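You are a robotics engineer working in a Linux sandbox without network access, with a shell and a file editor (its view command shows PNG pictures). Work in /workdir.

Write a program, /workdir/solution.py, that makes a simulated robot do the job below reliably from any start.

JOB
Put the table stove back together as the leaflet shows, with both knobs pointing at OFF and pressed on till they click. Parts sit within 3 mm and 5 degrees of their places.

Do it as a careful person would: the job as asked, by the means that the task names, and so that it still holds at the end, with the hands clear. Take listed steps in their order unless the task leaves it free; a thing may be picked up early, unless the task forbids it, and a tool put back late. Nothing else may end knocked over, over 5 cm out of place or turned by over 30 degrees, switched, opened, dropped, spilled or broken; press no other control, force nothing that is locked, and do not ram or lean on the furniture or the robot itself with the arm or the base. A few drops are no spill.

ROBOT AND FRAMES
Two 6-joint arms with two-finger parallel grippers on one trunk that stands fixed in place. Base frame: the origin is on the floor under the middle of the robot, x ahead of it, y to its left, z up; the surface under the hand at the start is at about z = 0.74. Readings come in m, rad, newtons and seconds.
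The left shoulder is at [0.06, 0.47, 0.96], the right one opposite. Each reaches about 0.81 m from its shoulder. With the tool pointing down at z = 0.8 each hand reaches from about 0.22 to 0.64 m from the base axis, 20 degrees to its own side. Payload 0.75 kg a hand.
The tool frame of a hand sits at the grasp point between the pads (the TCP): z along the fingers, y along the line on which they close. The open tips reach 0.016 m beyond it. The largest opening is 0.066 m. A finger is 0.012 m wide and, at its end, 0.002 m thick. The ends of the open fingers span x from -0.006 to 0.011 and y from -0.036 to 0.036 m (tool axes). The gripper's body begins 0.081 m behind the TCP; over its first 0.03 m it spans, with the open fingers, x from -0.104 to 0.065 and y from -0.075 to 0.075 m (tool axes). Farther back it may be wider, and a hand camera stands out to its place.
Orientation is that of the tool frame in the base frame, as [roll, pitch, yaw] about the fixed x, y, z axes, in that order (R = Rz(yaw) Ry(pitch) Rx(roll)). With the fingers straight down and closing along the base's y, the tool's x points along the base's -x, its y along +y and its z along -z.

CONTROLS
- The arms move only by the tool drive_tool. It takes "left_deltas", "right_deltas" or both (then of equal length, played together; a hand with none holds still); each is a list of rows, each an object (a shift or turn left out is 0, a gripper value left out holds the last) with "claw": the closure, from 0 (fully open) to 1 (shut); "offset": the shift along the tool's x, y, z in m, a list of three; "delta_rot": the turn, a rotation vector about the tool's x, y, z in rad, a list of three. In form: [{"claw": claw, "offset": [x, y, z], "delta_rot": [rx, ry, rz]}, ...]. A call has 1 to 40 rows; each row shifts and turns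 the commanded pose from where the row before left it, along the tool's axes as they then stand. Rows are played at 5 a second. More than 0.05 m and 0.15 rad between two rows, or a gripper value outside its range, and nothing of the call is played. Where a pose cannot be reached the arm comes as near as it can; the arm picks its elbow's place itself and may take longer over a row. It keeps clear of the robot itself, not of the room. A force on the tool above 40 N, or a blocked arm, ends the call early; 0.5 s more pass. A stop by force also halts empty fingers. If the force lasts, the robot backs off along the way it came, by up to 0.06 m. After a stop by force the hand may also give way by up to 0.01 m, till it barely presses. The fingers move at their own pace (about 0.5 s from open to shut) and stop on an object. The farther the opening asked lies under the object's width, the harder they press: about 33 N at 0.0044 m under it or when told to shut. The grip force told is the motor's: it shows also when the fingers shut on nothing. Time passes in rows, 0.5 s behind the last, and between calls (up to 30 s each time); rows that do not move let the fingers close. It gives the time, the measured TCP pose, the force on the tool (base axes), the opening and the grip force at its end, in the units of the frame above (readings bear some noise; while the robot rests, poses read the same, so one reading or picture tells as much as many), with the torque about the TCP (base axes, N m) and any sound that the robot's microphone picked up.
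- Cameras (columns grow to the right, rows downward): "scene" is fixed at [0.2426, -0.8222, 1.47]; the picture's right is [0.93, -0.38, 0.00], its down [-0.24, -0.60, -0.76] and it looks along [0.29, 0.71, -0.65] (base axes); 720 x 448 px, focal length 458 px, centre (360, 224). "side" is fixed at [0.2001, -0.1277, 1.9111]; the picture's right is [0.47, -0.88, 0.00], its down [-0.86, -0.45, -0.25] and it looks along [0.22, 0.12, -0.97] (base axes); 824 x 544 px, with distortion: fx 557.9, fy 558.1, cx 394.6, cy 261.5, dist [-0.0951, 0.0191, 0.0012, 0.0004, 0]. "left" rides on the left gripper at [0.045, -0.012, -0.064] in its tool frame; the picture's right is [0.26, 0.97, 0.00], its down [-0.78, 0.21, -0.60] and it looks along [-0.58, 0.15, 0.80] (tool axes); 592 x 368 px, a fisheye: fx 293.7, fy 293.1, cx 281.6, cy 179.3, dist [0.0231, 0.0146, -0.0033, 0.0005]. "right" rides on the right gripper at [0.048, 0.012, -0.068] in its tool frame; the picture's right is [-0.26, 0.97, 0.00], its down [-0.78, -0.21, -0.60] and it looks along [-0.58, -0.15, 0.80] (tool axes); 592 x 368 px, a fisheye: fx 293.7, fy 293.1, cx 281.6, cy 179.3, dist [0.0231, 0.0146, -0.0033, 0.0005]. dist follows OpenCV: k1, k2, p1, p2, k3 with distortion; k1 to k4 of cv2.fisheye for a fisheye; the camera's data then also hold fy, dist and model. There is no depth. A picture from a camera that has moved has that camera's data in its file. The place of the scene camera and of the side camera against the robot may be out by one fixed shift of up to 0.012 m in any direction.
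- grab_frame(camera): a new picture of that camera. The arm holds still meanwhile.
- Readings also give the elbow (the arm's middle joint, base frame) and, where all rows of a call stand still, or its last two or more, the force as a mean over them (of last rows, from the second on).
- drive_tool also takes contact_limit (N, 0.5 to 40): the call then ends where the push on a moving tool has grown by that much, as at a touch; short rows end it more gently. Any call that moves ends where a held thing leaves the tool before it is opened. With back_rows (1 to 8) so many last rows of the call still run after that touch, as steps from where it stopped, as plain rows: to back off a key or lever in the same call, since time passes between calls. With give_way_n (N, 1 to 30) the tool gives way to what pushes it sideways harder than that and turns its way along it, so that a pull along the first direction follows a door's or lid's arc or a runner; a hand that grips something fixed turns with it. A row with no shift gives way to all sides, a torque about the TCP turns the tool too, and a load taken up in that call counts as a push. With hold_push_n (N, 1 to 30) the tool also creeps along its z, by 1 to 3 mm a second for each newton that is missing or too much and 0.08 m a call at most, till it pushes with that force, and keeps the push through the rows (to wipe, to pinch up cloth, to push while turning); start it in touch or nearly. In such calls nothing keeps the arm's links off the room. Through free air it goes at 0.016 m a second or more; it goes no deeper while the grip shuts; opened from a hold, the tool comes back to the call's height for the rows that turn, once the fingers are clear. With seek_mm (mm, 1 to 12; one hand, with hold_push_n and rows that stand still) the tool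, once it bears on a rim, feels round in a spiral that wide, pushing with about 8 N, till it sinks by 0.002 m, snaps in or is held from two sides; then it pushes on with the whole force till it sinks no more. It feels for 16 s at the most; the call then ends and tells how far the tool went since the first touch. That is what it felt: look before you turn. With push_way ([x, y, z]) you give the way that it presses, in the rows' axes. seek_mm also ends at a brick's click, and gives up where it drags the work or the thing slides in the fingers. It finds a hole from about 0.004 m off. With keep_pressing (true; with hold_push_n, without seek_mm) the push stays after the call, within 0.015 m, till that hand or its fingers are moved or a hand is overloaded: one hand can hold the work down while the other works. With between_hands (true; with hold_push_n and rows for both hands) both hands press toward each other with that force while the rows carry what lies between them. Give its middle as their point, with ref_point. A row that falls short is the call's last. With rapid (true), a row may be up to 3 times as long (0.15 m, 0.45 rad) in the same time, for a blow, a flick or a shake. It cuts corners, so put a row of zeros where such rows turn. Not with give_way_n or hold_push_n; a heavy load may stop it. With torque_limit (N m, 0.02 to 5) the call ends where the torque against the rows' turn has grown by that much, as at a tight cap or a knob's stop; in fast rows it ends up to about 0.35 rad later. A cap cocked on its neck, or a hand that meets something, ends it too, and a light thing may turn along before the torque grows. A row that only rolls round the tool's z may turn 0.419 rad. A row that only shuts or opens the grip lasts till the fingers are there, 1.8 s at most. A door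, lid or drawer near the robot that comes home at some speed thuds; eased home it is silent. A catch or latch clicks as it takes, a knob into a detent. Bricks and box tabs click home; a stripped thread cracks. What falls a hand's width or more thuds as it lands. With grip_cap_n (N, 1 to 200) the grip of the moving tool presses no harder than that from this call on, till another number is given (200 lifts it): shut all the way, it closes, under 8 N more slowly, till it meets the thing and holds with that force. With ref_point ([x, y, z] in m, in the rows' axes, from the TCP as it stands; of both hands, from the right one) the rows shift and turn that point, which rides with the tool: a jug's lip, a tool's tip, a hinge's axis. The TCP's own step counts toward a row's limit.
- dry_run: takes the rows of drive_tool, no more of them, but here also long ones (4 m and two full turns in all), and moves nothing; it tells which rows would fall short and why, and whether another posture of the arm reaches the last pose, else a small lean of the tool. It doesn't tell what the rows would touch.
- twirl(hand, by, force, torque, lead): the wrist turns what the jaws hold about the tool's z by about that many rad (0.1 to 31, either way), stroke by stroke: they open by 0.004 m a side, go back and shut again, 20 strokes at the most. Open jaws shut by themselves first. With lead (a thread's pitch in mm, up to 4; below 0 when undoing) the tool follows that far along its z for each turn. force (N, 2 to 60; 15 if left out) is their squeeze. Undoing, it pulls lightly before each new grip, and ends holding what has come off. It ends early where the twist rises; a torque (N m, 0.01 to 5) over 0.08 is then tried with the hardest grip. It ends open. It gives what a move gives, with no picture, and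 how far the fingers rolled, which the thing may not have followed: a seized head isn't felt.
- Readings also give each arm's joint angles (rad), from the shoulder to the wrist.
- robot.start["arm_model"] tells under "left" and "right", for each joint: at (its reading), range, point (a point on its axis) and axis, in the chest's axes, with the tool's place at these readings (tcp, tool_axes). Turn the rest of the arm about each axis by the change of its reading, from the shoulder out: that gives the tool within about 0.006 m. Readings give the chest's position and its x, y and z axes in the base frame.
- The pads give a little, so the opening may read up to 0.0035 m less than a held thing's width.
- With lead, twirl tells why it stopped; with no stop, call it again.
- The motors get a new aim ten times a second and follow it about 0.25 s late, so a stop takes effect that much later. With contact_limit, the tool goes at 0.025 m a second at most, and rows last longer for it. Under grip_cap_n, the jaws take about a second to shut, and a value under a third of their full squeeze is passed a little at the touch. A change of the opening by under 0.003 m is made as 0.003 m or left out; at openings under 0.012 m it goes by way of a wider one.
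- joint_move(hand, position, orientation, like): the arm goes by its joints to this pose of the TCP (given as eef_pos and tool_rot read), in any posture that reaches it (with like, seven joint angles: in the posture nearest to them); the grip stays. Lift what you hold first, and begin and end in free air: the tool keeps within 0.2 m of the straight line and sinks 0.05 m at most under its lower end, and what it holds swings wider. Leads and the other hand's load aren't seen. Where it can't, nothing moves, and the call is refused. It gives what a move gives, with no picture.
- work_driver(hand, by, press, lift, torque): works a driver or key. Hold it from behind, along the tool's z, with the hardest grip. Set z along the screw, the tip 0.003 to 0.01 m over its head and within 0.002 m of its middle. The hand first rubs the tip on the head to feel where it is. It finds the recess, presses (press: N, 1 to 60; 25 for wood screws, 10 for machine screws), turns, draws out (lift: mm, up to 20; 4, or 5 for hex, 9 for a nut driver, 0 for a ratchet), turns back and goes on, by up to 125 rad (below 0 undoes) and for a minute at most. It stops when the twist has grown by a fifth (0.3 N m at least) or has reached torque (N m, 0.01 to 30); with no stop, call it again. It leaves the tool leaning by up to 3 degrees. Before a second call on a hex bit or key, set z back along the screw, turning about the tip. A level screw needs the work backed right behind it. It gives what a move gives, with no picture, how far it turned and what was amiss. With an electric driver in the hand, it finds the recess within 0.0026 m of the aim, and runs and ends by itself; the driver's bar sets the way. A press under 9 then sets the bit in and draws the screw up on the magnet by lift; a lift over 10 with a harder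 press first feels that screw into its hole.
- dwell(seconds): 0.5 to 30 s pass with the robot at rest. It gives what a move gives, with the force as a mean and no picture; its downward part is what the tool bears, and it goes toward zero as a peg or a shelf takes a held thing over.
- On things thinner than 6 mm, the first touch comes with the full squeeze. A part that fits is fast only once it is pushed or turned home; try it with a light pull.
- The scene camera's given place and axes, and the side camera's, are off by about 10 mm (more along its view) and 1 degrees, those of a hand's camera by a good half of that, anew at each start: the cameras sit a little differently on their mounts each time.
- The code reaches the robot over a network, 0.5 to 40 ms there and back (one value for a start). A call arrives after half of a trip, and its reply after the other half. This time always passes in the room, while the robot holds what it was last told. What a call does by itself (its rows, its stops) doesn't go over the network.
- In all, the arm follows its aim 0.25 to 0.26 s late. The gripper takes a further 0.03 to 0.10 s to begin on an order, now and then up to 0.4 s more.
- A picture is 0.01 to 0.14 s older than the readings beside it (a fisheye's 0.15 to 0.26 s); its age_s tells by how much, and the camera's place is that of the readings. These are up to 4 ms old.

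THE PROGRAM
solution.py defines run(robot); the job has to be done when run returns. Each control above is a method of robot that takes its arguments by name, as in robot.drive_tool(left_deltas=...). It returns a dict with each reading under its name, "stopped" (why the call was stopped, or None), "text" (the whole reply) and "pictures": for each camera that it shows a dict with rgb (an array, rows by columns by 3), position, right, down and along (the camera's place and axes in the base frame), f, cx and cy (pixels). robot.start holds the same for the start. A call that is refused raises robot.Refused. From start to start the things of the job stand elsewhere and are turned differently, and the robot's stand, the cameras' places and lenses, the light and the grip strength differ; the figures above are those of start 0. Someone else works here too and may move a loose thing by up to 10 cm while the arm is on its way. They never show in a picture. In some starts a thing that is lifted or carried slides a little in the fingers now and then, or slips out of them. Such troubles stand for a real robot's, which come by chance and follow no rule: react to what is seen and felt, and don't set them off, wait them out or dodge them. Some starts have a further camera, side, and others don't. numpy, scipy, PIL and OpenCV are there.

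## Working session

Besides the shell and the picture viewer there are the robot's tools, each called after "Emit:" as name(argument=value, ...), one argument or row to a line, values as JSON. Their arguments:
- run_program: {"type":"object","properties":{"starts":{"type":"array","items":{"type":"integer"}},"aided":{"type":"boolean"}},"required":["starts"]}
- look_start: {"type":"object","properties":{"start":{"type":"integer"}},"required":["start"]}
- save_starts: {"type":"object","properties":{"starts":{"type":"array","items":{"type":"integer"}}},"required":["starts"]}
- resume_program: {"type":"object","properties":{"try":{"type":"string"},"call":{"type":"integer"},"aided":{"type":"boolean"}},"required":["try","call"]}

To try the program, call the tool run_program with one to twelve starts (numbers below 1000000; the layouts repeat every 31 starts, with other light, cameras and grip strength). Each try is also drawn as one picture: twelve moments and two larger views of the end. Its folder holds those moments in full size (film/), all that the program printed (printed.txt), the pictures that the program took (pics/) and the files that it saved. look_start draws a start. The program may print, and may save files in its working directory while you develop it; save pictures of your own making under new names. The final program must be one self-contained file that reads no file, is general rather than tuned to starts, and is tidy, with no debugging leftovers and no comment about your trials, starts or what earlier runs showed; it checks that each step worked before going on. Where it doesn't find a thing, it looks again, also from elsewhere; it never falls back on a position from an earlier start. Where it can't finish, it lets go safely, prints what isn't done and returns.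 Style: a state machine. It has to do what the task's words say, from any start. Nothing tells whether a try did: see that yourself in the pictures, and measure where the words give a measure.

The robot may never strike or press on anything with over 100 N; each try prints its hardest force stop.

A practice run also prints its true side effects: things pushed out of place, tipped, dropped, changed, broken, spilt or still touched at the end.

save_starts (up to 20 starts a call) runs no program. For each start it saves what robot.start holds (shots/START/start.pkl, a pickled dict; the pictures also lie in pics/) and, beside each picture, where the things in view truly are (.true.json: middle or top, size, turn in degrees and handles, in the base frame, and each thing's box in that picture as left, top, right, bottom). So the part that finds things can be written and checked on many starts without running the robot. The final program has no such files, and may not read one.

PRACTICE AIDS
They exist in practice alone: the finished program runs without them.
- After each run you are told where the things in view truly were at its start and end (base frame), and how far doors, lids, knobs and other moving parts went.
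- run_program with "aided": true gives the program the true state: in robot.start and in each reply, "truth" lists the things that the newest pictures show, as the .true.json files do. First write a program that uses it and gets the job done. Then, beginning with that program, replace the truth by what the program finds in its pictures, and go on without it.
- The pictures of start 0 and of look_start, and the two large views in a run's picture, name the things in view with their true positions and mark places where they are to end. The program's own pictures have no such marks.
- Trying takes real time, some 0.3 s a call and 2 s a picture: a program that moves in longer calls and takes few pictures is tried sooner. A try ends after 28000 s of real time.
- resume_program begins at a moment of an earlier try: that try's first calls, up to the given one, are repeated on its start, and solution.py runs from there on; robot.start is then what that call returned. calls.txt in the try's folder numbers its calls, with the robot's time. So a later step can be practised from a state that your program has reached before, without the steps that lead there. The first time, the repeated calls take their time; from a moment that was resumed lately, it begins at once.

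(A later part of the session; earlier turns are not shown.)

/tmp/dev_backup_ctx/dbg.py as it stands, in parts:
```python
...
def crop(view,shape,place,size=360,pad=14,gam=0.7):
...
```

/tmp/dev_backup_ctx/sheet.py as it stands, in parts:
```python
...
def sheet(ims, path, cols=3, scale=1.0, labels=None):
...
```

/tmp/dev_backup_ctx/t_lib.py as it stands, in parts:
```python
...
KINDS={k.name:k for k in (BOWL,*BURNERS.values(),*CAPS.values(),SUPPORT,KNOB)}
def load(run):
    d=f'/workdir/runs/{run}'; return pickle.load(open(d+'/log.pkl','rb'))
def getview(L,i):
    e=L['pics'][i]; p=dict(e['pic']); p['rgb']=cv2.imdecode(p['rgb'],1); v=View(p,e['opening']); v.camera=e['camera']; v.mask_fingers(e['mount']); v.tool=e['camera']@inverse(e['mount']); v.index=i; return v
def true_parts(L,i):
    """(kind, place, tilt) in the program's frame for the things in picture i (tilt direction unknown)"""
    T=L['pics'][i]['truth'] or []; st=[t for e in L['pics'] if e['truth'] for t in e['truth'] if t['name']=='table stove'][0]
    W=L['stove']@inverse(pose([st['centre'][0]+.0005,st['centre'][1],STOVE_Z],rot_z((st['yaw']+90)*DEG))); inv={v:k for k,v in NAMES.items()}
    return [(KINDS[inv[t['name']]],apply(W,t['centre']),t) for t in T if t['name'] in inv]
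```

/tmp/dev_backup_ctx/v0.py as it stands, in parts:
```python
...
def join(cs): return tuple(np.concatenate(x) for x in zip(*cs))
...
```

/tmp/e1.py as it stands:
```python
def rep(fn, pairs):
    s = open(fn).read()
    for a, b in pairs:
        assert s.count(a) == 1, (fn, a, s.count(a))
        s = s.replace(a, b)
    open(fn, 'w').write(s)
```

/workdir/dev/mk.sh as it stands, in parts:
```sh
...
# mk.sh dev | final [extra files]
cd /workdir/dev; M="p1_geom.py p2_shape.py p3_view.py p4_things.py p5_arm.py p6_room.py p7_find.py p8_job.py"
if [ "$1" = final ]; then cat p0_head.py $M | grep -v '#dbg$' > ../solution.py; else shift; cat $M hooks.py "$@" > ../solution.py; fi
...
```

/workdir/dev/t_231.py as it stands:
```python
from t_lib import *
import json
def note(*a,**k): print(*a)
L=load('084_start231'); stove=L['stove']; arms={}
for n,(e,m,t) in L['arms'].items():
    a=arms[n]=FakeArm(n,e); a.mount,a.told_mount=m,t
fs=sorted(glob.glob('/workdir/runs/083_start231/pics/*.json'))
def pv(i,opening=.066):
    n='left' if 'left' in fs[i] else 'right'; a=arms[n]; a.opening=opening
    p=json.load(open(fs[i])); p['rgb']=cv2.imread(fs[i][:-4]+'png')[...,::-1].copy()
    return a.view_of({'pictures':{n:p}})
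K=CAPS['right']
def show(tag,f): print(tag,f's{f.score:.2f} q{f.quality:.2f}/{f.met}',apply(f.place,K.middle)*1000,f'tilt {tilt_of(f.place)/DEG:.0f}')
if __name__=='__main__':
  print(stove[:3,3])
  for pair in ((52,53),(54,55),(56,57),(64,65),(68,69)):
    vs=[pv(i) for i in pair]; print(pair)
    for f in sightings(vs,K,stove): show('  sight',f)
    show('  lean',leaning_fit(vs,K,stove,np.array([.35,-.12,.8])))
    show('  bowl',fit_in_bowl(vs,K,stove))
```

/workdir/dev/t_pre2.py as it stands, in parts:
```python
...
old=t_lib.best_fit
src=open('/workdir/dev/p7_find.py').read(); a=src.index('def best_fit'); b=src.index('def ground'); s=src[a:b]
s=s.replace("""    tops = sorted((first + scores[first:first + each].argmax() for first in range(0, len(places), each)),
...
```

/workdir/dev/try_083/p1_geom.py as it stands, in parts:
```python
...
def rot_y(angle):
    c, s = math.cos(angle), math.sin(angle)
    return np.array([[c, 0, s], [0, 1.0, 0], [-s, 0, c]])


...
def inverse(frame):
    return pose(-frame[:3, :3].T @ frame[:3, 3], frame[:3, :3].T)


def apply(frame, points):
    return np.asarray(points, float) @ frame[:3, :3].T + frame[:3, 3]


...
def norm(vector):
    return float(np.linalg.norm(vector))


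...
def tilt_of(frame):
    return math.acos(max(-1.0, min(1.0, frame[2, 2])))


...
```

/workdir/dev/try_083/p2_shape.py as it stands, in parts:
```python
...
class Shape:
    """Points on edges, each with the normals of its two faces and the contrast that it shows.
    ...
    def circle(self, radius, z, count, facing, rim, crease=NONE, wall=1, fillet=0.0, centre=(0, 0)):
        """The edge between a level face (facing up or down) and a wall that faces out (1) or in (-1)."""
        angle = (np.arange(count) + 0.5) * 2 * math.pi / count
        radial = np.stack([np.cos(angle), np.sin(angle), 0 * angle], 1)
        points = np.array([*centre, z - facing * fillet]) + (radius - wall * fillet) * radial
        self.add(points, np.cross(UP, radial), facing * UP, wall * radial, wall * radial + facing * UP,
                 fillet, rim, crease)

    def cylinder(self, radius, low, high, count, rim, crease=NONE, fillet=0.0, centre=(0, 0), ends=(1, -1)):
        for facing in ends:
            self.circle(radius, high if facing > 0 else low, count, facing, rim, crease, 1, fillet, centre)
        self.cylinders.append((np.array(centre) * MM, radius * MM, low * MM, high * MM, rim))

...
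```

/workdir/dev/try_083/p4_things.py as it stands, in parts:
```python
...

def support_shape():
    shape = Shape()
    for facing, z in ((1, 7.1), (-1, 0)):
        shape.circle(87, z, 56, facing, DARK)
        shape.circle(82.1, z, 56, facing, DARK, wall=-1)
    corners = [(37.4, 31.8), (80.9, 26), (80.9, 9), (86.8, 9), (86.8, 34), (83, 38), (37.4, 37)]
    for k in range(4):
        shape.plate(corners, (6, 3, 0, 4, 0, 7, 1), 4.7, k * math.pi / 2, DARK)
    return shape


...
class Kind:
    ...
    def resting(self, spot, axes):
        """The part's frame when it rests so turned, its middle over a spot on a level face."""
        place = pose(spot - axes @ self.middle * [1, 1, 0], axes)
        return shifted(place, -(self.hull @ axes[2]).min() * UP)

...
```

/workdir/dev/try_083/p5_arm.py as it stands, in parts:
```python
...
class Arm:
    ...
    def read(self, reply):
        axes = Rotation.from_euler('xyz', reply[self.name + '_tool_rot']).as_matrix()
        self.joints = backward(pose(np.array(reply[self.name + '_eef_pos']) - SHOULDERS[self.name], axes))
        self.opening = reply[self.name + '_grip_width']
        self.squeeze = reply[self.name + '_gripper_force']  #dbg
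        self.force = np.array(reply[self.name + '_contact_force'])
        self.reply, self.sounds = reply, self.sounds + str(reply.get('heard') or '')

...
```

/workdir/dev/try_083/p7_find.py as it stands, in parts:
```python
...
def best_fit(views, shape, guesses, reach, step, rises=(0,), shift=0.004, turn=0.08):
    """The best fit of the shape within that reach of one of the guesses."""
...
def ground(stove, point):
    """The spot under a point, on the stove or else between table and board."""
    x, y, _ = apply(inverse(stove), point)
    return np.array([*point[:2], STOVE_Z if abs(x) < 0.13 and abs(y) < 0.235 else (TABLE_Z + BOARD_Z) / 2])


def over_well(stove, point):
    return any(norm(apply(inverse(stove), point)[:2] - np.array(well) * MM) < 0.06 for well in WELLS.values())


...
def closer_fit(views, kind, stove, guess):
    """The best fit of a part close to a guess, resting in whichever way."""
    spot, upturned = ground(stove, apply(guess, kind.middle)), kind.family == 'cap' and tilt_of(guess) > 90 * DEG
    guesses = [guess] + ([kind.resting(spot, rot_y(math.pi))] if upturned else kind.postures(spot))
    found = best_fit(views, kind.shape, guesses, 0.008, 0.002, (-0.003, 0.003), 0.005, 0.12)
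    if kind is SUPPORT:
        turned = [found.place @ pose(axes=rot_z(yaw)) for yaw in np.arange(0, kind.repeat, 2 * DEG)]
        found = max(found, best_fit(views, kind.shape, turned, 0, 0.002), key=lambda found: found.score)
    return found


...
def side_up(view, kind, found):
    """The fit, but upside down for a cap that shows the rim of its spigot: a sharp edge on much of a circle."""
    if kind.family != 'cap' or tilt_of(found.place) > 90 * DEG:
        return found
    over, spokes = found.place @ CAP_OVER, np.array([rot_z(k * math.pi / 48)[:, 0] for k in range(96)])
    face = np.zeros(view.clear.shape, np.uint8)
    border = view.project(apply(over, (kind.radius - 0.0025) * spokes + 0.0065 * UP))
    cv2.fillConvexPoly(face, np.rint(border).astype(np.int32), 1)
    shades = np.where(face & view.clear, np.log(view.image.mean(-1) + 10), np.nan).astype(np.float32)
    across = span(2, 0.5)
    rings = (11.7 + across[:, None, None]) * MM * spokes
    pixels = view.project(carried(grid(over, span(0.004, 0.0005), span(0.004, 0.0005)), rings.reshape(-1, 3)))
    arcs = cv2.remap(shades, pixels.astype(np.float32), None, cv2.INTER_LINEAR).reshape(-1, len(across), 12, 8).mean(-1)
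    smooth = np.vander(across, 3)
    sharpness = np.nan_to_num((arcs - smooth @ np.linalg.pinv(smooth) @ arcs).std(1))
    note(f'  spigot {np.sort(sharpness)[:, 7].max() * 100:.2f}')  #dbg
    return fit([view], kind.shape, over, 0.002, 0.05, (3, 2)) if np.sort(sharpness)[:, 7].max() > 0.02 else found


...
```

View /tmp/a.png

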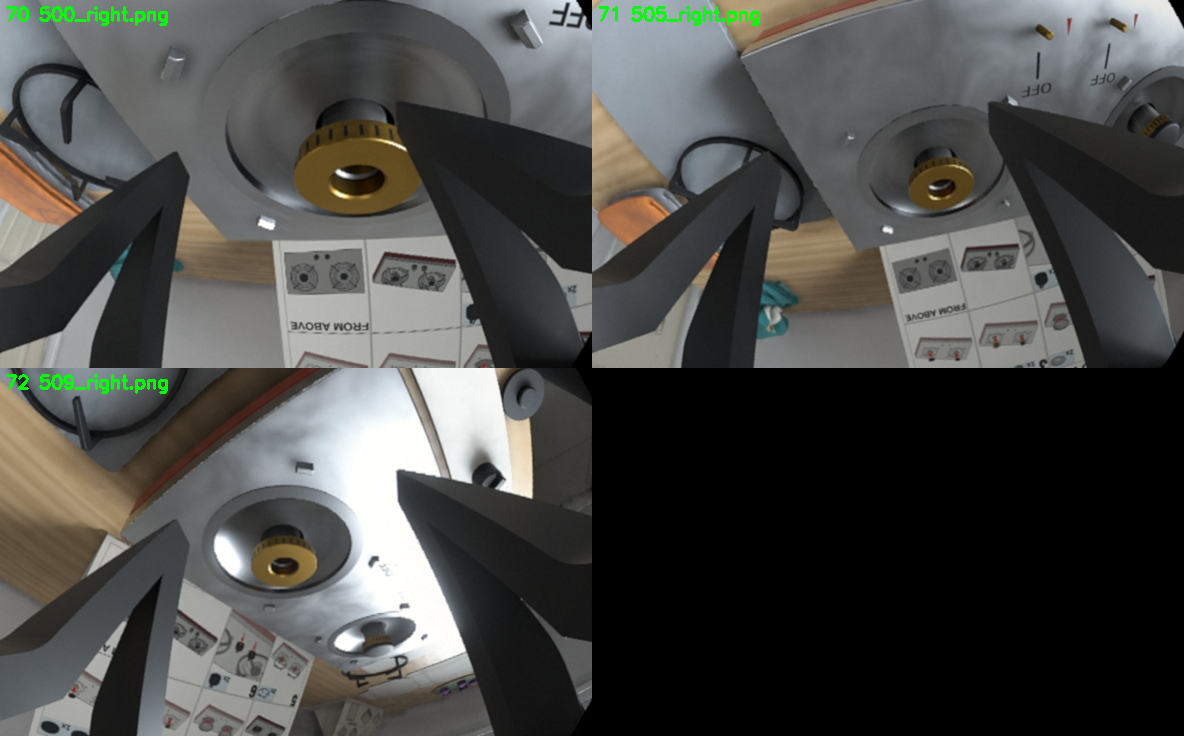

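```bash
cd /workdir/dev; cat p2_shape.py; cat x15.py; cat dbg.py sheet.py
```

```text
# ---------------------------------------------------------------------------
# Shapes: the edges by which each thing is known in a picture (sizes in mm)
# ---------------------------------------------------------------------------

NONE, ANY, DARK, LIGHT, BRASS, BLACK = range(-1, 5)


def contrast(slopes, kinds):
    """How well changes of colour across edges, inward, suit their kinds.

    Brass is yellow, or else it glares. Black is dark, or else less red than the stove's wall behind it."""
    brighter = slopes.mean(-1)
    brass = np.maximum(slopes @ np.float32([0.6, 0.4, -1]), 0.7 * brighter)
    black = np.maximum(slopes @ np.float32([-1, 0.5, 0.2]), -brighter)
    return np.choose(kinds, [np.sqrt((slopes * slopes).mean(-1)), -brighter, brighter, brass, black])


class Shape:
    """Points on edges, each with the normals of its two faces and the contrast that it shows.

    Where coarse is set, only so many of them show from afar. most_tilt bounds the doubt about its tilt at rest."""

    def __init__(self):
        self.table, self.coarse, self.most_tilt = np.zeros((0, 18)), None, math.inf
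        self.cylinders, self.screens = [], []
        self.colour, self.surface, self.normals = None, np.zeros((0, 3)), np.zeros((0, 3))

    def paint(self, colour, rings):
        """Rings (radius, z, rise of the normal) of points on the surface that show a colour."""
        spokes = [(rot_z(k * math.pi / 4)[:, 0], *ring) for ring in rings for k in range(8)]
        self.colour = colour
        self.surface = np.array([radius * out + z * UP for out, radius, z, _ in spokes]) * MM
        self.normals = np.array([rise * UP if rise else out for out, _, _, rise in spokes])

    def painted(self, view, place):
        """The coloured points that face the camera."""
        eye = apply(inverse(place), view.camera[:3, 3])
        return self.surface[((unit(eye - self.surface) * self.normals).sum(1) > 0.3) & ~self.hides(self.surface, eye)]

    def add(self, points, tangents, face_a, face_b, outward, fillet, rim, crease):
        """rim is the contrast where one face is in view, crease where both are."""
        rows = np.zeros((len(points), 18))
        for k, value in enumerate((points * MM, tangents, face_a, face_b, outward)):
            rows[:, 3 * k:3 * k + 3] = value
        rows[:, 15:] = fillet * MM, rim, crease
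        self.table = np.vstack([self.table, rows])

    def circle(self, radius, z, count, facing, rim, crease=NONE, wall=1, fillet=0.0, centre=(0, 0)):
        """The edge between a level face (facing up or down) and a wall that faces out (1) or in (-1)."""
        angle = (np.arange(count) + 0.5) * 2 * math.pi / count
        radial = np.stack([np.cos(angle), np.sin(angle), 0 * angle], 1)
        points = np.array([*centre, z - facing * fillet]) + (radius - wall * fillet) * radial
        self.add(points, np.cross(UP, radial), facing * UP, wall * radial, wall * radial + facing * UP,
                 fillet, rim, crease)

    def cylinder(self, radius, low, high, count, rim, crease=NONE, fillet=0.0, centre=(0, 0), ends=(1, -1)):
        for facing in ends:
            self.circle(radius, high if facing > 0 else low, count, facing, rim, crease, 1, fillet, centre)
        self.cylinders.append((np.array(centre) * MM, radius * MM, low * MM, high * MM, rim))

    def line(self, start, end, count, face_a, face_b, rim, crease=NONE, fillet=0.0, outward=None):
        start, end, face_a, face_b = (np.array(v, float) for v in (start, end, face_a, face_b))
        share = (np.arange(count)[:, None] + 0.5) / count
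        points = start + share * (end - start) - fillet * (face_a + face_b)
        self.add(points, unit(end - start), face_a, face_b, face_a + face_b if outward is None else outward,
                 fillet, rim, crease)

    def mark(self, corners, z, counts, contrast):
        """A flat mark on a level face; its corners run anticlockwise."""
        for k, count in enumerate(counts):
            start, end = np.array([*corners[k], z]), np.array([*corners[(k + 1) % len(corners)], z])
            self.line(start, end, count, UP, UP, NONE, contrast, outward=np.cross(end - start, UP))

    def plate(self, corners, counts, thickness, heading, contrast, fillet=0.0):
        """An upright plate; its corners (along the heading, up) run anticlockwise."""
        along, across = rot_z(heading)[:, 0], rot_z(heading)[:, 1]
        for k, count in enumerate(counts):
            start, end = (c[0] * along + c[1] * UP for c in (corners[k], corners[(k + 1) % len(corners)]))
            for side in (across, -across):
                half = side * thickness / 2
                self.line(start + half, end + half, count, side, unit(np.cross(across, end - start)), contrast,
                          fillet=fillet)

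    def outline(self, view, place):
        """Points, tangents and contrasts of the edges that face the camera; the inside is on the left."""
        eye = apply(inverse(place), view.camera[:3, 3])
        table = self.table if norm(eye) < 0.19 else self.table[:self.coarse]
        sight = unit(table[:, :3] - eye)
        shown = ((sight * table[:, 6:9]).sum(1) < 0).astype(int) + ((sight * table[:, 9:12]).sum(1) < 0)
        kinds = np.choose(shown, [NONE, table[:, 16], table[:, 17]]).astype(int)
        normal = unit(np.cross(sight, table[:, 3:6]))
        outward = np.where((shown == 2)[:, None] & (table[:, 15:16] == 0), table[:, 12:15] - table[:, 6:9] * (
            table[:, 12:15] * table[:, 6:9]).sum(1, keepdims=True), table[:, 12:15])
        sign = np.sign((normal * outward).sum(1, keepdims=True))
        bulge = np.where((shown == 1)[:, None], normal * sign, unit(table[:, 12:15]))
        points, tangents, kinds = [table[:, :3] + bulge * table[:, 15:16]], [table[:, 3:6] * sign], [kinds]
        for centre, radius, low, high, rim in self.cylinders:
            toward = eye[:2] - centre
            if norm(toward) > 1.3 * radius and high - low > 5 * MM:
                heights = np.linspace(low + 2 * MM, high - 2 * MM, max(2, round((high - low) / (3 * MM))))
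                for side in (1, -1):
                    angle = math.atan2(toward[1], toward[0]) + side * math.acos(radius / norm(toward))
                    points.append(np.array([*centre, 0]) + radius * rot_z(angle)[:, 0] + heights[:, None] * UP)
                    tangents.append(np.tile(side * UP, (len(heights), 1)))
                    kinds.append(np.full(len(heights), rim))
        points, tangents, kinds = np.concatenate(points), np.concatenate(tangents), np.concatenate(kinds)
        keep = (kinds != NONE) & ~self.hides(points, eye)
        return points[keep], tangents[keep], kinds[keep]

    def hides(self, points, eye, foreign=False):
        """Which points lie behind the shape's cylinders, or, if they are not its own, behind its screens."""
        margin = (1.5 if foreign else -0.8) * MM
        ray = eye - points
        rise = np.where(abs(ray[:, 2]) < 1e-9, 1e-9, ray[:, 2])
        hidden = np.zeros(len(points), bool)
        for centre, radius, low, high, *_ in self.cylinders + self.screens * foreign:
            enter, leave = np.sort([(low - margin - points[:, 2]) / rise, (high + margin - points[:, 2]) / rise], 0)
            enter, leave = np.maximum(enter, 0), np.minimum(leave, 1)
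            offset, flat = points[:, :2] - centre, ray[:, :2]
            nearest = np.clip(-(offset * flat).sum(1) / ((flat * flat).sum(1) + 1e-12), enter, leave)
            hidden |= (enter < leave) & (np.linalg.norm(offset + nearest[:, None] * flat, axis=1) < radius + margin)
        return hidden


# test: let every part fall once somewhere on its way
_carry, _choose, _run = Job.carry, Job.choose, run
DROPPED, LOST = {}, []
def carry(self):
    if DROPPED.get(self.part, 0) >= 2 or not self.plan.final or self.part.kind.family not in WHICH: return _carry(self)
    rng = np.random.default_rng(int(abs(self.arm.tool[0, 3]) * 1e7)); share = rng.uniform(0.1, 1)
    kind, plan, arm = self.part.kind, self.plan, self.arm
    tool = plan.goal @ (plan.give if kind is BOWL else self.held)
    lowest = apply(tool @ inverse(self.held), kind.hull)[:, 2].min()
    route = self.room.route(arm, shifted(tool, (plan.mouth + 0.018 - lowest) * UP), apply(inverse(self.held), kind.hull))
    if route is None: return _carry(self)
    stops = [arm.joints, *route]
    lengths = np.array([norm((arm.tool_at(a) - arm.tool_at(b))[:3, 3]) for a, b in zip(stops, stops[1:])]); left = share * lengths.sum()
    for a, b, l in zip(stops, stops[1:], lengths):
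        if l > 0.004: arm.sweep(a + min(left / l, 1) * (b - a))
        left -= l
        if left <= 0: break
    at = apply(inverse(self.room.stove) @ arm.tool @ inverse(self.held), kind.middle) * 1000
    DROPPED[self.part] = DROPPED.get(self.part, 0) + 1; self.part.tries = 1; self.part.failures = []; note(f'  DROP {self.part} share {share:.2f} at', at)
    arm.grip(min(arm.opening + (0.04 if kind is BOWL else 0.012), 0.066))
    if kind is BOWL: arm.glide(shifted(arm.tool @ pose([0, 0, -0.03]), 0.02 * UP), 0.02)
    self.robot.dwell(seconds=1.5); arm.grip(0)
    r = self.robot.grab_frame(camera='scene'); p = r['pictures']['scene']
    cv2.imwrite(f'drop_{sum(DROPPED.values())}.png', p['rgb'][..., ::-1])
    ts = [t for t in r.get('truth') or [] if t['name'] == NAMES.get(kind.name, kind.name)]
    note('  FELL', [(np.rint(apply(inverse(self.room.stove), t['centre']) * 1000).tolist(), t['tilt']) for t in ts])
    raise Hindered('test drop')
Job.carry = carry
def choose(self):
    parts = self.room.parts
    for k, p in enumerate(parts):
        if not p.seated and (p.tries >= 8 or p.kind.family == 'cap' and parts[k - 2] in LOST):
            note(f'  LOST {p}'); LOST.append(p); p.seated = p.centred = p.clicked = True; p.place = p.seat(self.room.stove)
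    for p in parts[:2]: p.centred = True
    if all(p.seated for p in parts[:6]): return None
    return _choose(self)
Job.choose = choose
WHICH = ('burner', 'cap')
def run(robot):
    global print
    say, print = print, lambda *a: None
    _run(robot)
    say('lost', [str(p) for p in LOST])
import cv2, numpy as np
def draw(view,shape,place,im=None,col=(0,255,0),z=1,gam=0.7):
    if im is None: im=cv2.resize((255*(view.image/255.).clip(0,1)**gam).astype('uint8'),None,fx=z,fy=z,interpolation=cv2.INTER_CUBIC)
    P,Tn,kind=shape.outline(view,place); W=P@place[:3,:3].T+place[:3,3]; uv=view.project(W)
    for (u,v),f in zip(uv,view.sees(uv)&~view.covered(W)):
        if abs(u)<1e4 and abs(v)<1e4: cv2.circle(im,(int(((u+.5)*z-.5)*8),int(((v+.5)*z-.5)*8)),7,col if f else (255,0,255),-1,cv2.LINE_AA,3)
    return im
def crop(view,shape,place,size=360,pad=14,gam=0.7):
    P,Tn,kind=shape.outline(view,place); W=P@place[:3,:3].T+place[:3,3]; uv=view.project(W)
    c=(uv.min(0)+uv.max(0))/2; h=min((uv.max(0)-uv.min(0)).max()/2+pad,300); z=size/2/h
    A=np.array([[z,0,size/2-z*c[0]],[0,z,size/2-z*c[1]]])
    im=cv2.warpAffine((255*(view.image/255.).clip(0,1)**gam).astype('uint8'),A,(size,size),flags=cv2.INTER_CUBIC)
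    for (u,v),f in zip(uv*z+A[:,2],view.sees(uv)&~view.covered(W)):
        if abs(u)<1e4 and abs(v)<1e4: cv2.circle(im,(int(u*8),int(v*8)),8,(0,255,0) if f else (255,0,255),-1,cv2.LINE_AA,3)
    return im
import numpy as np, cv2
def sheet(ims, path, cols=3, scale=1.0, labels=None):
    ims=[cv2.resize(np.ascontiguousarray(i),None,fx=scale,fy=scale,interpolation=cv2.INTER_CUBIC if scale>1 else cv2.INTER_AREA) if scale!=1 else np.ascontiguousarray(i).copy() for i in ims]
    h=max(i.shape[0] for i in ims); w=max(i.shape[1] for i in ims)
    rows=(len(ims)+cols-1)//cols
    S=np.zeros((rows*h,cols*w,3),np.uint8)
    for k,i in enumerate(ims):
        if i.ndim==2: i=cv2.cvtColor(i,cv2.COLOR_GRAY2RGB)
        if labels: cv2.putText(i,str(labels[k]),(4,16),0,0.5,(255,255,0),1,cv2.LINE_AA)
        S[k//cols*h:k//cols*h+i.shape[0],k%cols*w:k%cols*w+i.shape[1]]=i
    cv2.imwrite(path,S[...,::-1])
```

```bash
cd /workdir/dev; export OMP_NUM_THREADS=1; cat > t_up0.py <<'E'
from t_lib import *
out=[]
for d in sorted(glob.glob('runs/*/log.pkl')):
    run=d.split('/')[1]
    if int(run[:3])<35: continue
    if not os.path.exists(f'runs/{run}/notes.txt'): continue
    import re
    txt=open(f'runs/{run}/notes.txt').read()
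    if not re.search(r'pre \w+ \w+ cap .* tilt 1[0-9][0-9]',txt): continue
    L=load(run)
    for k in L['keeps']:
        if k['tag']=='pre' and 'cap' in k['kind']:
            K=KINDS[k['kind']]; i=k['pic']
            try: tp=[(c,t) for kk,c,t in true_parts(L,i) if kk is K]
            except Exception: tp=[]
            if tp and tp[0][1]['tilt']>150 and norm(apply(k['place'],K.middle)-tp[0][0])<.03:
                out.append(dict(run=run,i=i,e=L['pics'][i],kind=k['kind'],place=k['place'],c=tp[0][0],tilt=tp[0][1]['tilt'],stove=L['stove']))
print(len(out)); pickle.dump(out,open('dev/ups.pkl','wb'))
for o in out: print(o['run'],o['i'],o['kind'],o['tilt'],apply(inverse(o['stove']),o['c'])*1000,f"{tilt_of(o['place'])/DEG:.0f}")
E
python t_up0.py
```

```text
74
035_start0 85 small cap 180 [-83.5 210.    7. ] 1
035_start0 96 small cap 180 [-68.5 371.  -53. ] 179
035_start0 121 large cap 180 [ -77.5 -210.     7. ] 1
035_start0 132 large cap 180 [ -69.5 -370.   -53. ] 3
035_start105 99 small cap 180 [-79.5 204.    7. ] 0
035_start105 107 small cap 180 [-183.5  106.   -53. ] 179
035_start105 131 large cap 180 [-106.5 -183.     7. ] 33
035_start105 132 large cap 180 [-106.5 -183.     7. ] 180
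035_start105 143 large cap 170 [ -71.5 -370.   -49. ] 4
035_start105 144 large cap 170 [ -71.5 -370.   -49. ] 170
035_start105 145 large cap 170 [ -71.5 -370.   -49. ] 169
035_start15 95 small cap 180 [-102.5  186.     7. ] 1
035_start15 99 small cap 180 [-196.5   84.   -53. ] 178
035_start15 112 small cap 180 [-100.5  185.     7. ] 0
035_start15 122 large cap 180 [-103.5 -188.     7. ] 0
035_start15 126 large cap 180 [-194.5  -95.   -53. ] 179
036_start56 114 small cap 170 [-65.5 191.    9. ] 11
036_start56 118 small cap 180 [-198.5   90.   -53. ] 180
036_start56 138 large cap 180 [ -85.5 -167.     7. ] 1
036_start56 146 large cap 180 [-206.5 -111.   -53. ] 179
040_start22 62 large cap 180 [-220.5  -84.   -53. ] 1
040_start22 63 large cap 180 [-220.5  -84.   -53. ] 171
040_start22 66 large cap 180 [-220.5  -84.   -53. ] 2
040_start22 67 large cap 180 [-220.5  -84.   -53. ] 177
043_start13 45 small cap 180 [-69.5 186.    7. ] 0
043_start3 45 small cap 180 [-69.5 183.    7. ] 0
043_start3 55 small cap 163 [-145.5  137.   -56. ] 16
043_start5 59 large cap 180 [ -92.5 -167.     7. ] 0
043_start5 114 large cap 163 [-149.5  -90.   -54. ] 17
043_start8 45 small cap 180 [-89.5 169.    7. ] 0
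044_start17 62 large cap 180 [ -90.6 -169.6    7. ] 2
044_start17 68 large cap 180 [-161.8  -98.8  -53. ] 0
044_start17 69 large cap 180 [-161.8  -98.8  -53. ] 179
044_start26 55 large cap 180 [ -88.5 -164.     7. ] 1
044_start26 61 large cap 167 [-154.5 -150.   -56. ] 13
044_start26 62 large cap 167 [-154.5 -150.   -56. ] 167
044_start5 45 small cap 180 [-72.5 184.    7. ] 0
044_start8 61 large cap 180 [ -87.5 -167.     7. ] 1
046_start13 45 small cap 180 [-69.5 189.    7. ] 180
046_start13 51 small cap 158 [  2.5 152.    0. ] 162
046_start13 54 small cap 161 [  2.5 152.   -2. ] 165
046_start13 55 small cap 161 [  2.5 152.   -2. ] 160
046_start13 58 small cap 162 [  3.5 153.   -2. ] 166
046_start13 59 small cap 162 [  3.5 153.   -2. ] 165
046_start22 45 small cap 180 [-71.5 184.    7. ] 136
046_start22 51 small cap 180 [-70.5 149.    7. ] 180
046_start22 52 small cap 180 [-70.5 149.    7. ] 180
046_start5 58 large cap 180 [ -88.5 -170.     7. ] 180
046_start5 64 large cap 180 [ -83.5 -169.     7. ] 179
046_start5 73 large cap 172 [-10.5 -83.   10. ] 171
048_start146 14 large cap 155 [ -19.5 -113.     3. ] 162
048_start146 17 large cap 155 [ -19.5 -113.     3. ] 162
049_start17 51 small cap 180 [-71.8 185.8   7. ] 180
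049_start17 57 small cap 160 [-11.8 129.8  -1. ] 160
049_start8 45 small cap 180 [-88.5 170.    7. ] 180
049_start8 51 small cap 160 [ -8.5 106.   -1. ] 164
074_start35 71 large cap 167 [-240.5  -87.   -56. ] 161
074_start35 74 large cap 167 [-240.5  -87.   -56. ] 167
074_start35 75 large cap 167 [-240.5  -87.   -56. ] 173
074_start35 76 large cap 167 [-240.5  -87.   -56. ] 167
074_start35 79 large cap 167 [-240.5  -87.   -56. ] 167
074_start35 80 large cap 167 [-240.5  -87.   -56. ] 173
074_start35 81 large cap 167 [-240.5  -87.   -56. ] 167
074_start35 82 large cap 167 [-240.5  -87.   -56. ] 174
074_start35 85 large cap 167 [-240.5  -87.   -56. ] 168
074_start35 86 large cap 167 [-240.5  -87.   -56. ] 173
082_start1 97 small cap 180 [-206.5  106.   -53. ] 180
082_start1 98 small cap 180 [-206.5  106.   -53. ] 179
082_start24 66 small cap 180 [-171.5   81.   -53. ] 180
082_start24 67 small cap 180 [-171.5   81.   -53. ] 180
082_start4 71 large cap 180 [-166.5 -122.   -53. ] 179
082_start4 72 large cap 180 [-166.5 -122.   -53. ] 178
082_start7 70 large cap 180 [ -77.5 -292.   -53. ] 178
082_start7 71 large cap 180 [ -77.5 -292.   -53. ] 179
```

```bash
cd /workdir/dev; export OMP_NUM_THREADS=1; cat > t_up1.py <<'E'
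from t_lib import *
import t_231 as T
def underside_shape(radius, spigot=11.7):
    shape = Shape()
    shape.cylinder(radius, 6.5, 14, 48, ANY, fillet=2, ends=(1,))
    shape.circle(radius, 6.5, 48, -1, ANY, ANY, fillet=F)
    shape.cylinder(spigot, 0, 6.5, 24, ANY, ANY, ends=(-1,), fillet=FS)
    return shape
F,FS=0.3,0.5
if __name__=='__main__':
  D=pickle.load(open('dev/ups.pkl','rb')); items=[]
  for o in D: items.append((f"{o['run']} {o['i']}",getview({'pics':[o['e']]},0),KINDS[o['kind']],o['c'],o['tilt'],o['stove'],o['place']))
  for i in (61,66,67,72,52,53,69): items.append((f'231 {i}',T.pv(i),T.K,np.array([.296,-.103,.747]),180,T.stove,T.K.resting(np.array([.2949,-.1026,.744]),rot_y(math.pi))))
  ims=[];R=[]
  for tag,v,K,c,tilt,stove,place in items:
    g=place if tilt_of(place)>90*DEG else place@CAP_OVER
    gs=[g,K.resting(ground(stove,apply(g,K.middle)),rot_y(math.pi))]; o=f'{tag:18} {K.name[0]} {tilt}'; r=[]
    for sh in (K.shape,underside_shape(K.radius/MM)):
        f=best_fit([v],sh,gs,0.008,0.002,(-0.003,0.003),0.005,0.12); d=(apply(f.place,K.middle)-c)*1000
        o+=f' | s{f.score:.2f} q{f.quality:.2f}/{f.met} {norm(d[:2]):.1f} {d[2]:.1f} t{tilt_of(f.place)/DEG-tilt:.0f}'; r+=[f.score,f.quality,norm(d[:2]),abs(d[2]),abs(tilt_of(f.place)/DEG-tilt)]
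    R.append(r)
    if '231' in tag or len(R)%6==0: print(o); ims.append(crop(v,sh,f.place,240))
  R=np.array(R); np.set_printoptions(precision=2); print(np.median(R,0),np.percentile(R,90,0),np.percentile(R,10,0),sep='\n')
  sheet(ims,'/tmp/a.png',5)
E
python t_up1.py
```

```text
035_start105 107   s 180 | s0.76 q1.00/48 0.7 2.1 t-1 | s0.70 q0.84/64 0.5 0.0 t-3
035_start15 95     s 180 | s0.78 q1.00/52 1.2 2.6 t-1 | s0.72 q0.84/79 1.4 0.4 t-3
036_start56 118    s 180 | s0.69 q0.88/46 0.8 -0.4 t-0 | s0.55 q0.63/64 1.3 -1.7 t-3
040_start22 67     l 180 | s0.71 q0.94/45 1.1 2.6 t-3 | s0.66 q0.77/65 1.0 1.6 t-4
043_start8 45      s 180 | s0.78 q1.00/52 0.9 1.4 t-0 | s0.60 q0.69/69 0.7 -0.2 t-1
044_start26 62     l 167 | s0.72 q0.92/48 0.9 1.2 t-1 | s0.58 q0.66/67 1.2 0.1 t-1
046_start13 55     s 161 | s0.37 q0.48/23 17.0 12.2 t-2 | s0.44 q0.51/51 7.4 5.5 t3
046_start5 58      l 180 | s0.78 q1.00/52 20.6 2.0 t-0 | s0.59 q0.68/67 20.5 0.6 t-0
049_start17 57     s 160 | s0.54 q0.69/36 5.6 4.9 t1 | s0.58 q0.67/66 0.5 -0.2 t-1
074_start35 76     l 167 | s0.22 q0.46/24 9.9 2.0 t-2 | s0.42 q0.48/48 8.8 0.1 t-2
074_start35 86     l 167 | s0.75 q0.98/47 1.1 1.8 t5 | s0.71 q0.86/62 1.1 -0.2 t3
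082_start4 72      l 180 | s0.60 q0.77/40 0.9 1.3 t-2 | s0.63 q0.72/72 0.4 -0.4 t-2
231 61             l 180 | s0.65 q0.84/43 1.6 0.5 t-0 | s0.69 q0.80/75 1.7 -0.8 t-4
231 66             l 180 | s0.43 q0.56/29 0.7 2.9 t-7 | s0.61 q0.71/68 1.8 -1.4 t-2
231 67             l 180 | s0.12 q0.33/17 7.7 7.6 t-11 | s0.39 q0.45/44 3.1 2.0 t-2
231 72             l 180 | s0.32 q0.56/23 5.3 6.7 t-2 | s0.65 q0.76/68 1.1 0.5 t-1
231 52             l 180 | s0.60 q0.77/40 2.2 0.9 t-1 | s0.68 q0.79/77 2.0 -1.7 t-4
231 53             l 180 | s0.27 q0.53/21 8.6 7.4 t-5 | s0.74 q0.89/66 1.4 1.4 t-2
231 69             l 180 | s0.23 q0.48/25 9.7 4.1 t-12 | s0.73 q0.84/85 1.1 0.7 t-1
[0.72 0.94 1.2  1.77 0.69 0.59 0.68 1.13 0.35 2.38]
[0.78 1.   5.56 4.14 5.   0.72 0.86 3.72 1.64 4.33]
[0.43 0.56 0.62 0.87 0.27 0.46 0.53 0.54 0.11 0.35]
```

View /tmp/a.png

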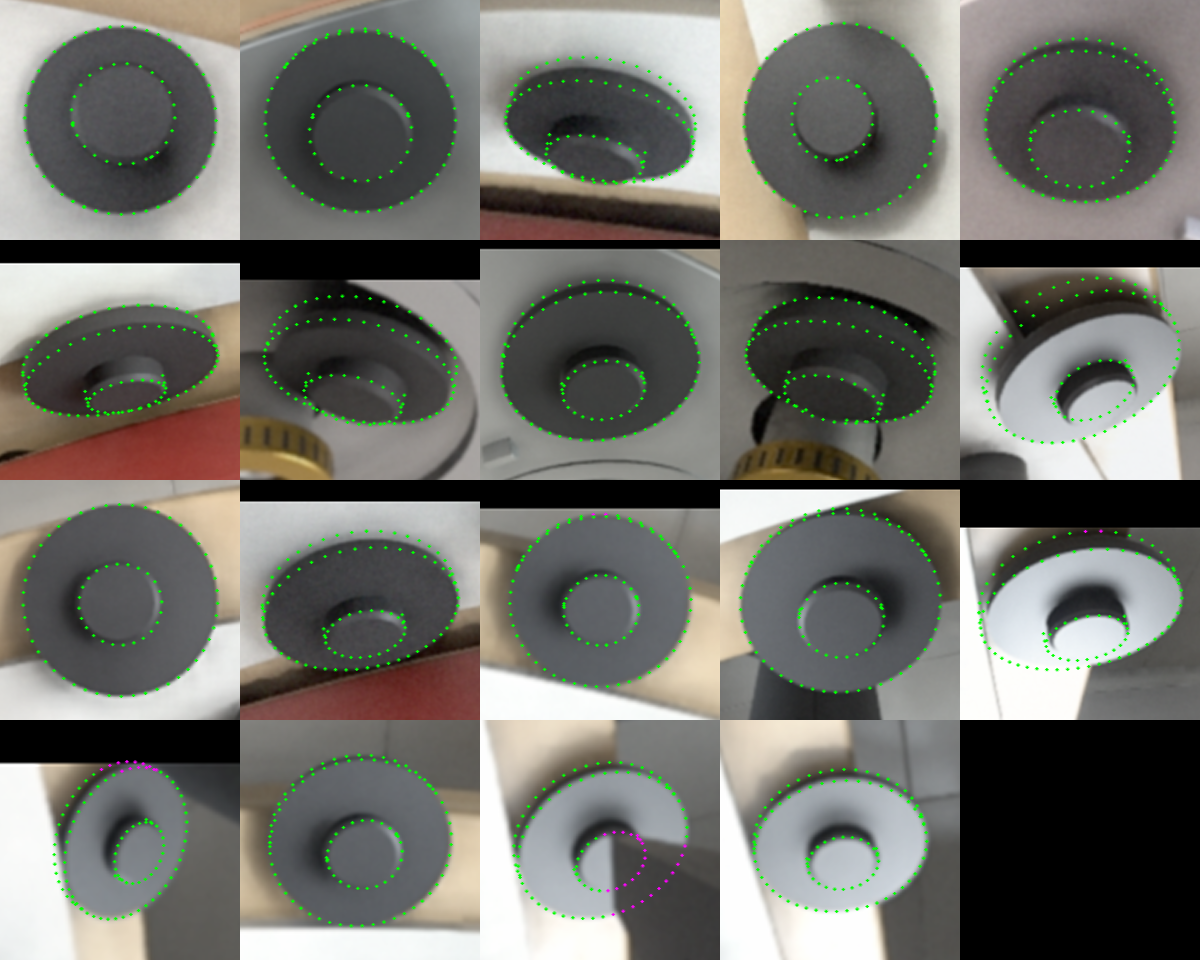

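```bash
cd /workdir/dev; export OMP_NUM_THREADS=1; cat > t_up2.py <<'E'
from t_lib import *
import t_231 as T
def und(radius, z, top_f, rim_f, sr, sf, dr, z0=0):
    shape = Shape()
    shape.cylinder(radius+dr, z, 14, 48, ANY, fillet=top_f, ends=(1,))
    shape.circle(radius+dr, z, 48, -1, ANY, ANY, fillet=rim_f)
    shape.cylinder(sr, z0, z, 24, ANY, ANY, ends=(-1,), fillet=sf)
    return shape
D=pickle.load(open('dev/ups.pkl','rb')); items=[]
for o in D: items.append((getview({'pics':[o['e']]},0),KINDS[o['kind']],o['place']))
for i in (61,66,67,72,52,53,69): items.append((T.pv(i),T.K,T.K.resting(np.array([.2949,-.1026,.744]),rot_y(math.pi))))
P=[8,2,.3,11.7,.5,0,0]; starts=[]
for v,K,place in items:
    g=place if tilt_of(place)>90*DEG else place@CAP_OVER
    f=best_fit([v],und(K.radius/MM,*P),[g],0.008,0.002,(-0.003,0.003),0.005,0.12); starts.append(f.place)
def val(P):
    return np.mean([fit([v],und(K.radius/MM,*P),s,0.003,0.1,(4,3,2,2)).quality for (v,K,_),s in zip(items,starts)])
best=val(P); print(P,best)
for rnd in range(2):
  for k,vals in enumerate([(6.5,7,7.5,8,8.5,9),(1,2,3,4),(.1,.5,1,1.5),(11.3,11.7,12,12.4),(.1,.5,1,1.5),(-.4,-.2,0,.2)]):
    sc=[val(P[:k]+[x]+P[k+1:]) for x in vals]; P[k]=vals[int(np.argmax(sc))]; print(k,vals,np.round(sc,3).tolist())
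print(P)
E
python t_up2.py
```

```text
[8, 2, 0.3, 11.7, 0.5, 0, 0] 0.7614527699233259
0 (6.5, 7, 7.5, 8, 8.5, 9) [0.698, 0.707, 0.744, 0.761, 0.751, 0.729]
1 (1, 2, 3, 4) [0.756, 0.761, 0.749, 0.745]
2 (0.1, 0.5, 1, 1.5) [0.761, 0.76, 0.749, 0.737]
3 (11.3, 11.7, 12, 12.4) [0.764, 0.761, 0.75, 0.701]
4 (0.1, 0.5, 1, 1.5) [0.762, 0.764, 0.766, 0.763]
5 (-0.4, -0.2, 0, 0.2) [0.766, 0.764, 0.766, 0.764]
0 (6.5, 7, 7.5, 8, 8.5, 9) [0.71, 0.729, 0.765, 0.766, 0.744, 0.717]
1 (1, 2, 3, 4) [0.757, 0.766, 0.753, 0.738]
2 (0.1, 0.5, 1, 1.5) [0.766, 0.761, 0.757, 0.747]
3 (11.3, 11.7, 12, 12.4) [0.766, 0.759, 0.751, 0.705]
4 (0.1, 0.5, 1, 1.5) [0.762, 0.764, 0.766, 0.763]
5 (-0.4, -0.2, 0, 0.2) [0.766, 0.764, 0.766, 0.764]
[8, 2, 0.1, 11.3, 1, 0, 0]
```

```bash
cd /workdir/dev; export OMP_NUM_THREADS=1; cat > /tmp/e2.py <<'E'
exec(open('/tmp/e1.py').read())
rep('p4_things.py', [("""def support_shape():""", '''def underside_shape(radius):
    """A cap that lies upside down. Its flat underside may glare."""
    shape = Shape()
    shape.cylinder(radius, 8, 14, 48, ANY, fillet=2, ends=(1,))
    shape.circle(radius, 8, 48, -1, ANY, ANY, fillet=0.1)
    shape.cylinder(11.4, 0, 8, 24, ANY, ANY, fillet=1, ends=(-1,))
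    return shape


def support_shape():''')])
rep('p7_find.py', [('''    """The best fit of a part close to a guess, resting in whichever way."""
    spot, upturned = ground(stove, apply(guess, kind.middle)), kind.family == 'cap' and tilt_of(guess) > 90 * DEG
    guesses = [guess] + ([kind.resting(spot, rot_y(math.pi))] if upturned else kind.postures(spot))
    found = best_fit(views, kind.shape, guesses, 0.008, 0.002, (-0.003, 0.003), 0.005, 0.12)
''', '''    """The best fit of a part close to a guess, resting in whichever way."""
    spot = ground(stove, apply(guess, kind.middle))
    if kind.family == 'cap' and tilt_of(guess) > 90 * DEG:
        shape, postures = underside_shape(kind.radius / MM), [kind.resting(spot, rot_y(math.pi))]
    else:
        shape, postures = kind.shape, kind.postures(spot)
    found = best_fit(views, shape, [guess] + postures, 0.008, 0.002, (-0.003, 0.003), 0.005, 0.12)
'''),
('''    return fit([view], kind.shape, over, 0.002, 0.05, (3, 2)) if np.sort(sharpness)[:, 7].max() > 0.02 else found
''', '''    if np.sort(sharpness)[:, 7].max() < 0.02:
        return found
    return best_fit([view], underside_shape(kind.radius / MM), [over], 0.004, 0.002, (-0.002, 0.002), 0.003)
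''')])
E
python /tmp/e2.py; cat > t_up3.py <<'E'
from t_lib import *
import t_231 as T, t_lib
t_lib.note=lambda *a,**k:None
OLD={}; exec(''.join(open(f'/workdir/dev/try_083/{f}.py').read() for f in ('solution',)),OLD)
D=pickle.load(open('dev/ups.pkl','rb')); items=[]
for o in D: items.append((f"{o['run']} {o['i']}",getview({'pics':[o['e']]},0),KINDS[o['kind']],o['c'],o['tilt'],o['stove'],o['place']))
for i in (61,66,67,72,52,53,69): items.append((f'231 {i}',T.pv(i),T.K,np.array([.296,-.103,.747]),180,T.stove,T.K.resting(np.array([.2949,-.1026,.744]),rot_y(math.pi*(i==67)))))
R=[]
for tag,v,K,c,tilt,stove,place in items:
    o=f'{tag:18} {K.name[0]} {tilt} g{tilt_of(place)/DEG:.0f}'; r=[]
    for cf,su,fb in ((OLD['closer_fit'],OLD['side_up'],OLD['fit_in_bowl']),(closer_fit,side_up,fit_in_bowl)):
        fs=[cf([v],K,stove,place)]
        if over_well(stove,c): fs.append(fb([v],K,stove))
        f=su(v,K,max(fs,key=lambda f:f.score)); d=(apply(f.place,K.middle)-c)*1000
        o+=f' | s{f.score:.2f} q{f.quality:.2f}/{f.met} {norm(d[:2]):.1f} {d[2]:.1f} t{tilt_of(f.place)/DEG-tilt:.0f}'; r+=[f.score,f.quality,norm(d[:2]),abs(d[2]),abs(tilt_of(f.place)/DEG-tilt)]
    R.append(r)
    if '231' in tag or max(r[2],r[7])>3 or max(r[4],r[9])>6 or min(r[1],r[6])<.55: print(o)
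R=np.array(R); np.set_printoptions(precision=2); print(np.median(R,0),np.percentile(R,90,0),np.percentile(R,10,0),sep='\n')
E
python t_up3.py
```

```text
035_start0 96      s 180 g179 | s0.78 q1.00/52 2.9 1.4 t-1 | s0.75 q0.90/70 2.6 0.2 t-6
035_start105 131   l 180 g33 | s0.70 q0.92/44 4.5 -0.6 t-32 | s0.61 q0.71/67 4.7 -0.0 t-33
036_start56 138    l 180 g1 | s0.75 q0.96/50 3.5 2.1 t-0 | s0.71 q0.82/79 3.7 1.1 t-4
040_start22 63     l 180 g171 | s0.26 q0.42/22 2.5 -0.2 t-12 | s0.74 q0.85/87 0.7 1.5 t-0
044_start17 69     l 180 g179 | s0.54 q0.69/36 0.8 0.8 t-1 | s0.50 q0.58/59 2.6 0.4 t-6
046_start13 59     s 162 g165 | s0.64 q0.83/43 1.1 -5.5 t-144 | s0.64 q0.83/43 1.1 -5.5 t-144
046_start22 45     s 180 g136 | s0.78 q1.00/52 0.9 1.8 t-0 | s0.75 q0.87/84 1.2 0.3 t-6
046_start22 51     s 180 g180 | s0.76 q0.98/51 0.6 2.1 t-0 | s0.80 q0.93/87 0.9 0.7 t-6
046_start5 58      l 180 g180 | s0.78 q1.00/52 20.6 2.0 t-0 | s0.72 q0.82/83 20.6 2.2 t-0
046_start5 64      l 180 g179 | s0.78 q1.00/52 20.9 1.8 t-1 | s0.70 q0.80/81 20.8 1.9 t-0
046_start5 73      l 172 g171 | s0.67 q0.87/45 15.7 1.7 t-1 | s0.62 q0.72/73 15.6 1.8 t-0
048_start146 14    l 155 g162 | s0.57 q0.73/38 1.4 1.7 t-0 | s0.43 q0.49/50 1.9 2.8 t4
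048_start146 17    l 155 g162 | s0.52 q0.67/35 5.6 5.9 t4 | s0.53 q0.61/62 2.8 3.5 t4
074_start35 75     l 167 g173 | s0.73 q0.96/46 1.0 2.2 t6 | s0.77 q0.93/67 0.8 1.4 t3
074_start35 76     l 167 g167 | s0.22 q0.46/24 9.9 2.0 t-2 | s0.40 q0.46/46 8.6 0.2 t-4
074_start35 80     l 167 g173 | s0.76 q1.00/48 1.2 1.8 t6 | s0.76 q0.92/66 1.0 0.9 t2
074_start35 82     l 167 g174 | s0.71 q0.94/45 1.1 2.2 t7 | s0.74 q0.89/64 0.8 0.9 t-0
082_start1 97      s 180 g180 | s0.78 q1.00/52 4.5 0.9 t-0 | s0.64 q0.73/74 5.5 0.2 t-6
082_start1 98      s 180 g179 | s0.73 q0.94/49 4.8 0.7 t-1 | s0.64 q0.74/72 4.9 1.0 t-0
082_start24 66     s 180 g180 | s0.78 q1.00/52 0.5 0.9 t-0 | s0.67 q0.77/77 0.8 -0.3 t-6
082_start7 70      l 180 g178 | s0.55 q0.71/37 4.3 4.0 t-5 | s0.55 q0.63/63 1.0 2.1 t-1
231 61             l 180 g0 | s0.58 q0.76/37 4.6 17.7 t-13 | s0.65 q0.75/71 2.8 5.8 t-8
231 66             l 180 g0 | s0.33 q0.42/22 1.5 6.9 t-5 | s0.65 q0.75/73 1.8 -0.6 t-4
231 67             l 180 g180 | s0.12 q0.33/17 7.7 7.6 t-11 | s0.64 q0.74/75 0.8 0.2 t-0
231 72             l 180 g0 | s0.39 q0.54/22 5.0 6.6 t-1 | s0.67 q0.78/70 5.7 7.2 t-2
231 52             l 180 g0 | s0.60 q0.77/40 2.3 0.7 t-1 | s0.70 q0.81/81 2.3 0.4 t-4
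231 53             l 180 g0 | s0.53 q0.72/29 2.5 4.0 t-2 | s0.74 q0.89/67 1.0 1.7 t-1
231 69             l 180 g0 | s0.43 q0.56/29 3.3 4.2 t-2 | s0.72 q0.83/85 0.9 1.1 t-0
[0.71 0.92 1.15 1.69 0.65 0.67 0.78 1.04 1.34 2.02]
[0.78 1.   4.63 3.99 5.96 0.75 0.89 3.66 2.45 5.94]
[0.49 0.63 0.54 0.87 0.2  0.6  0.69 0.46 0.25 0.22]
```

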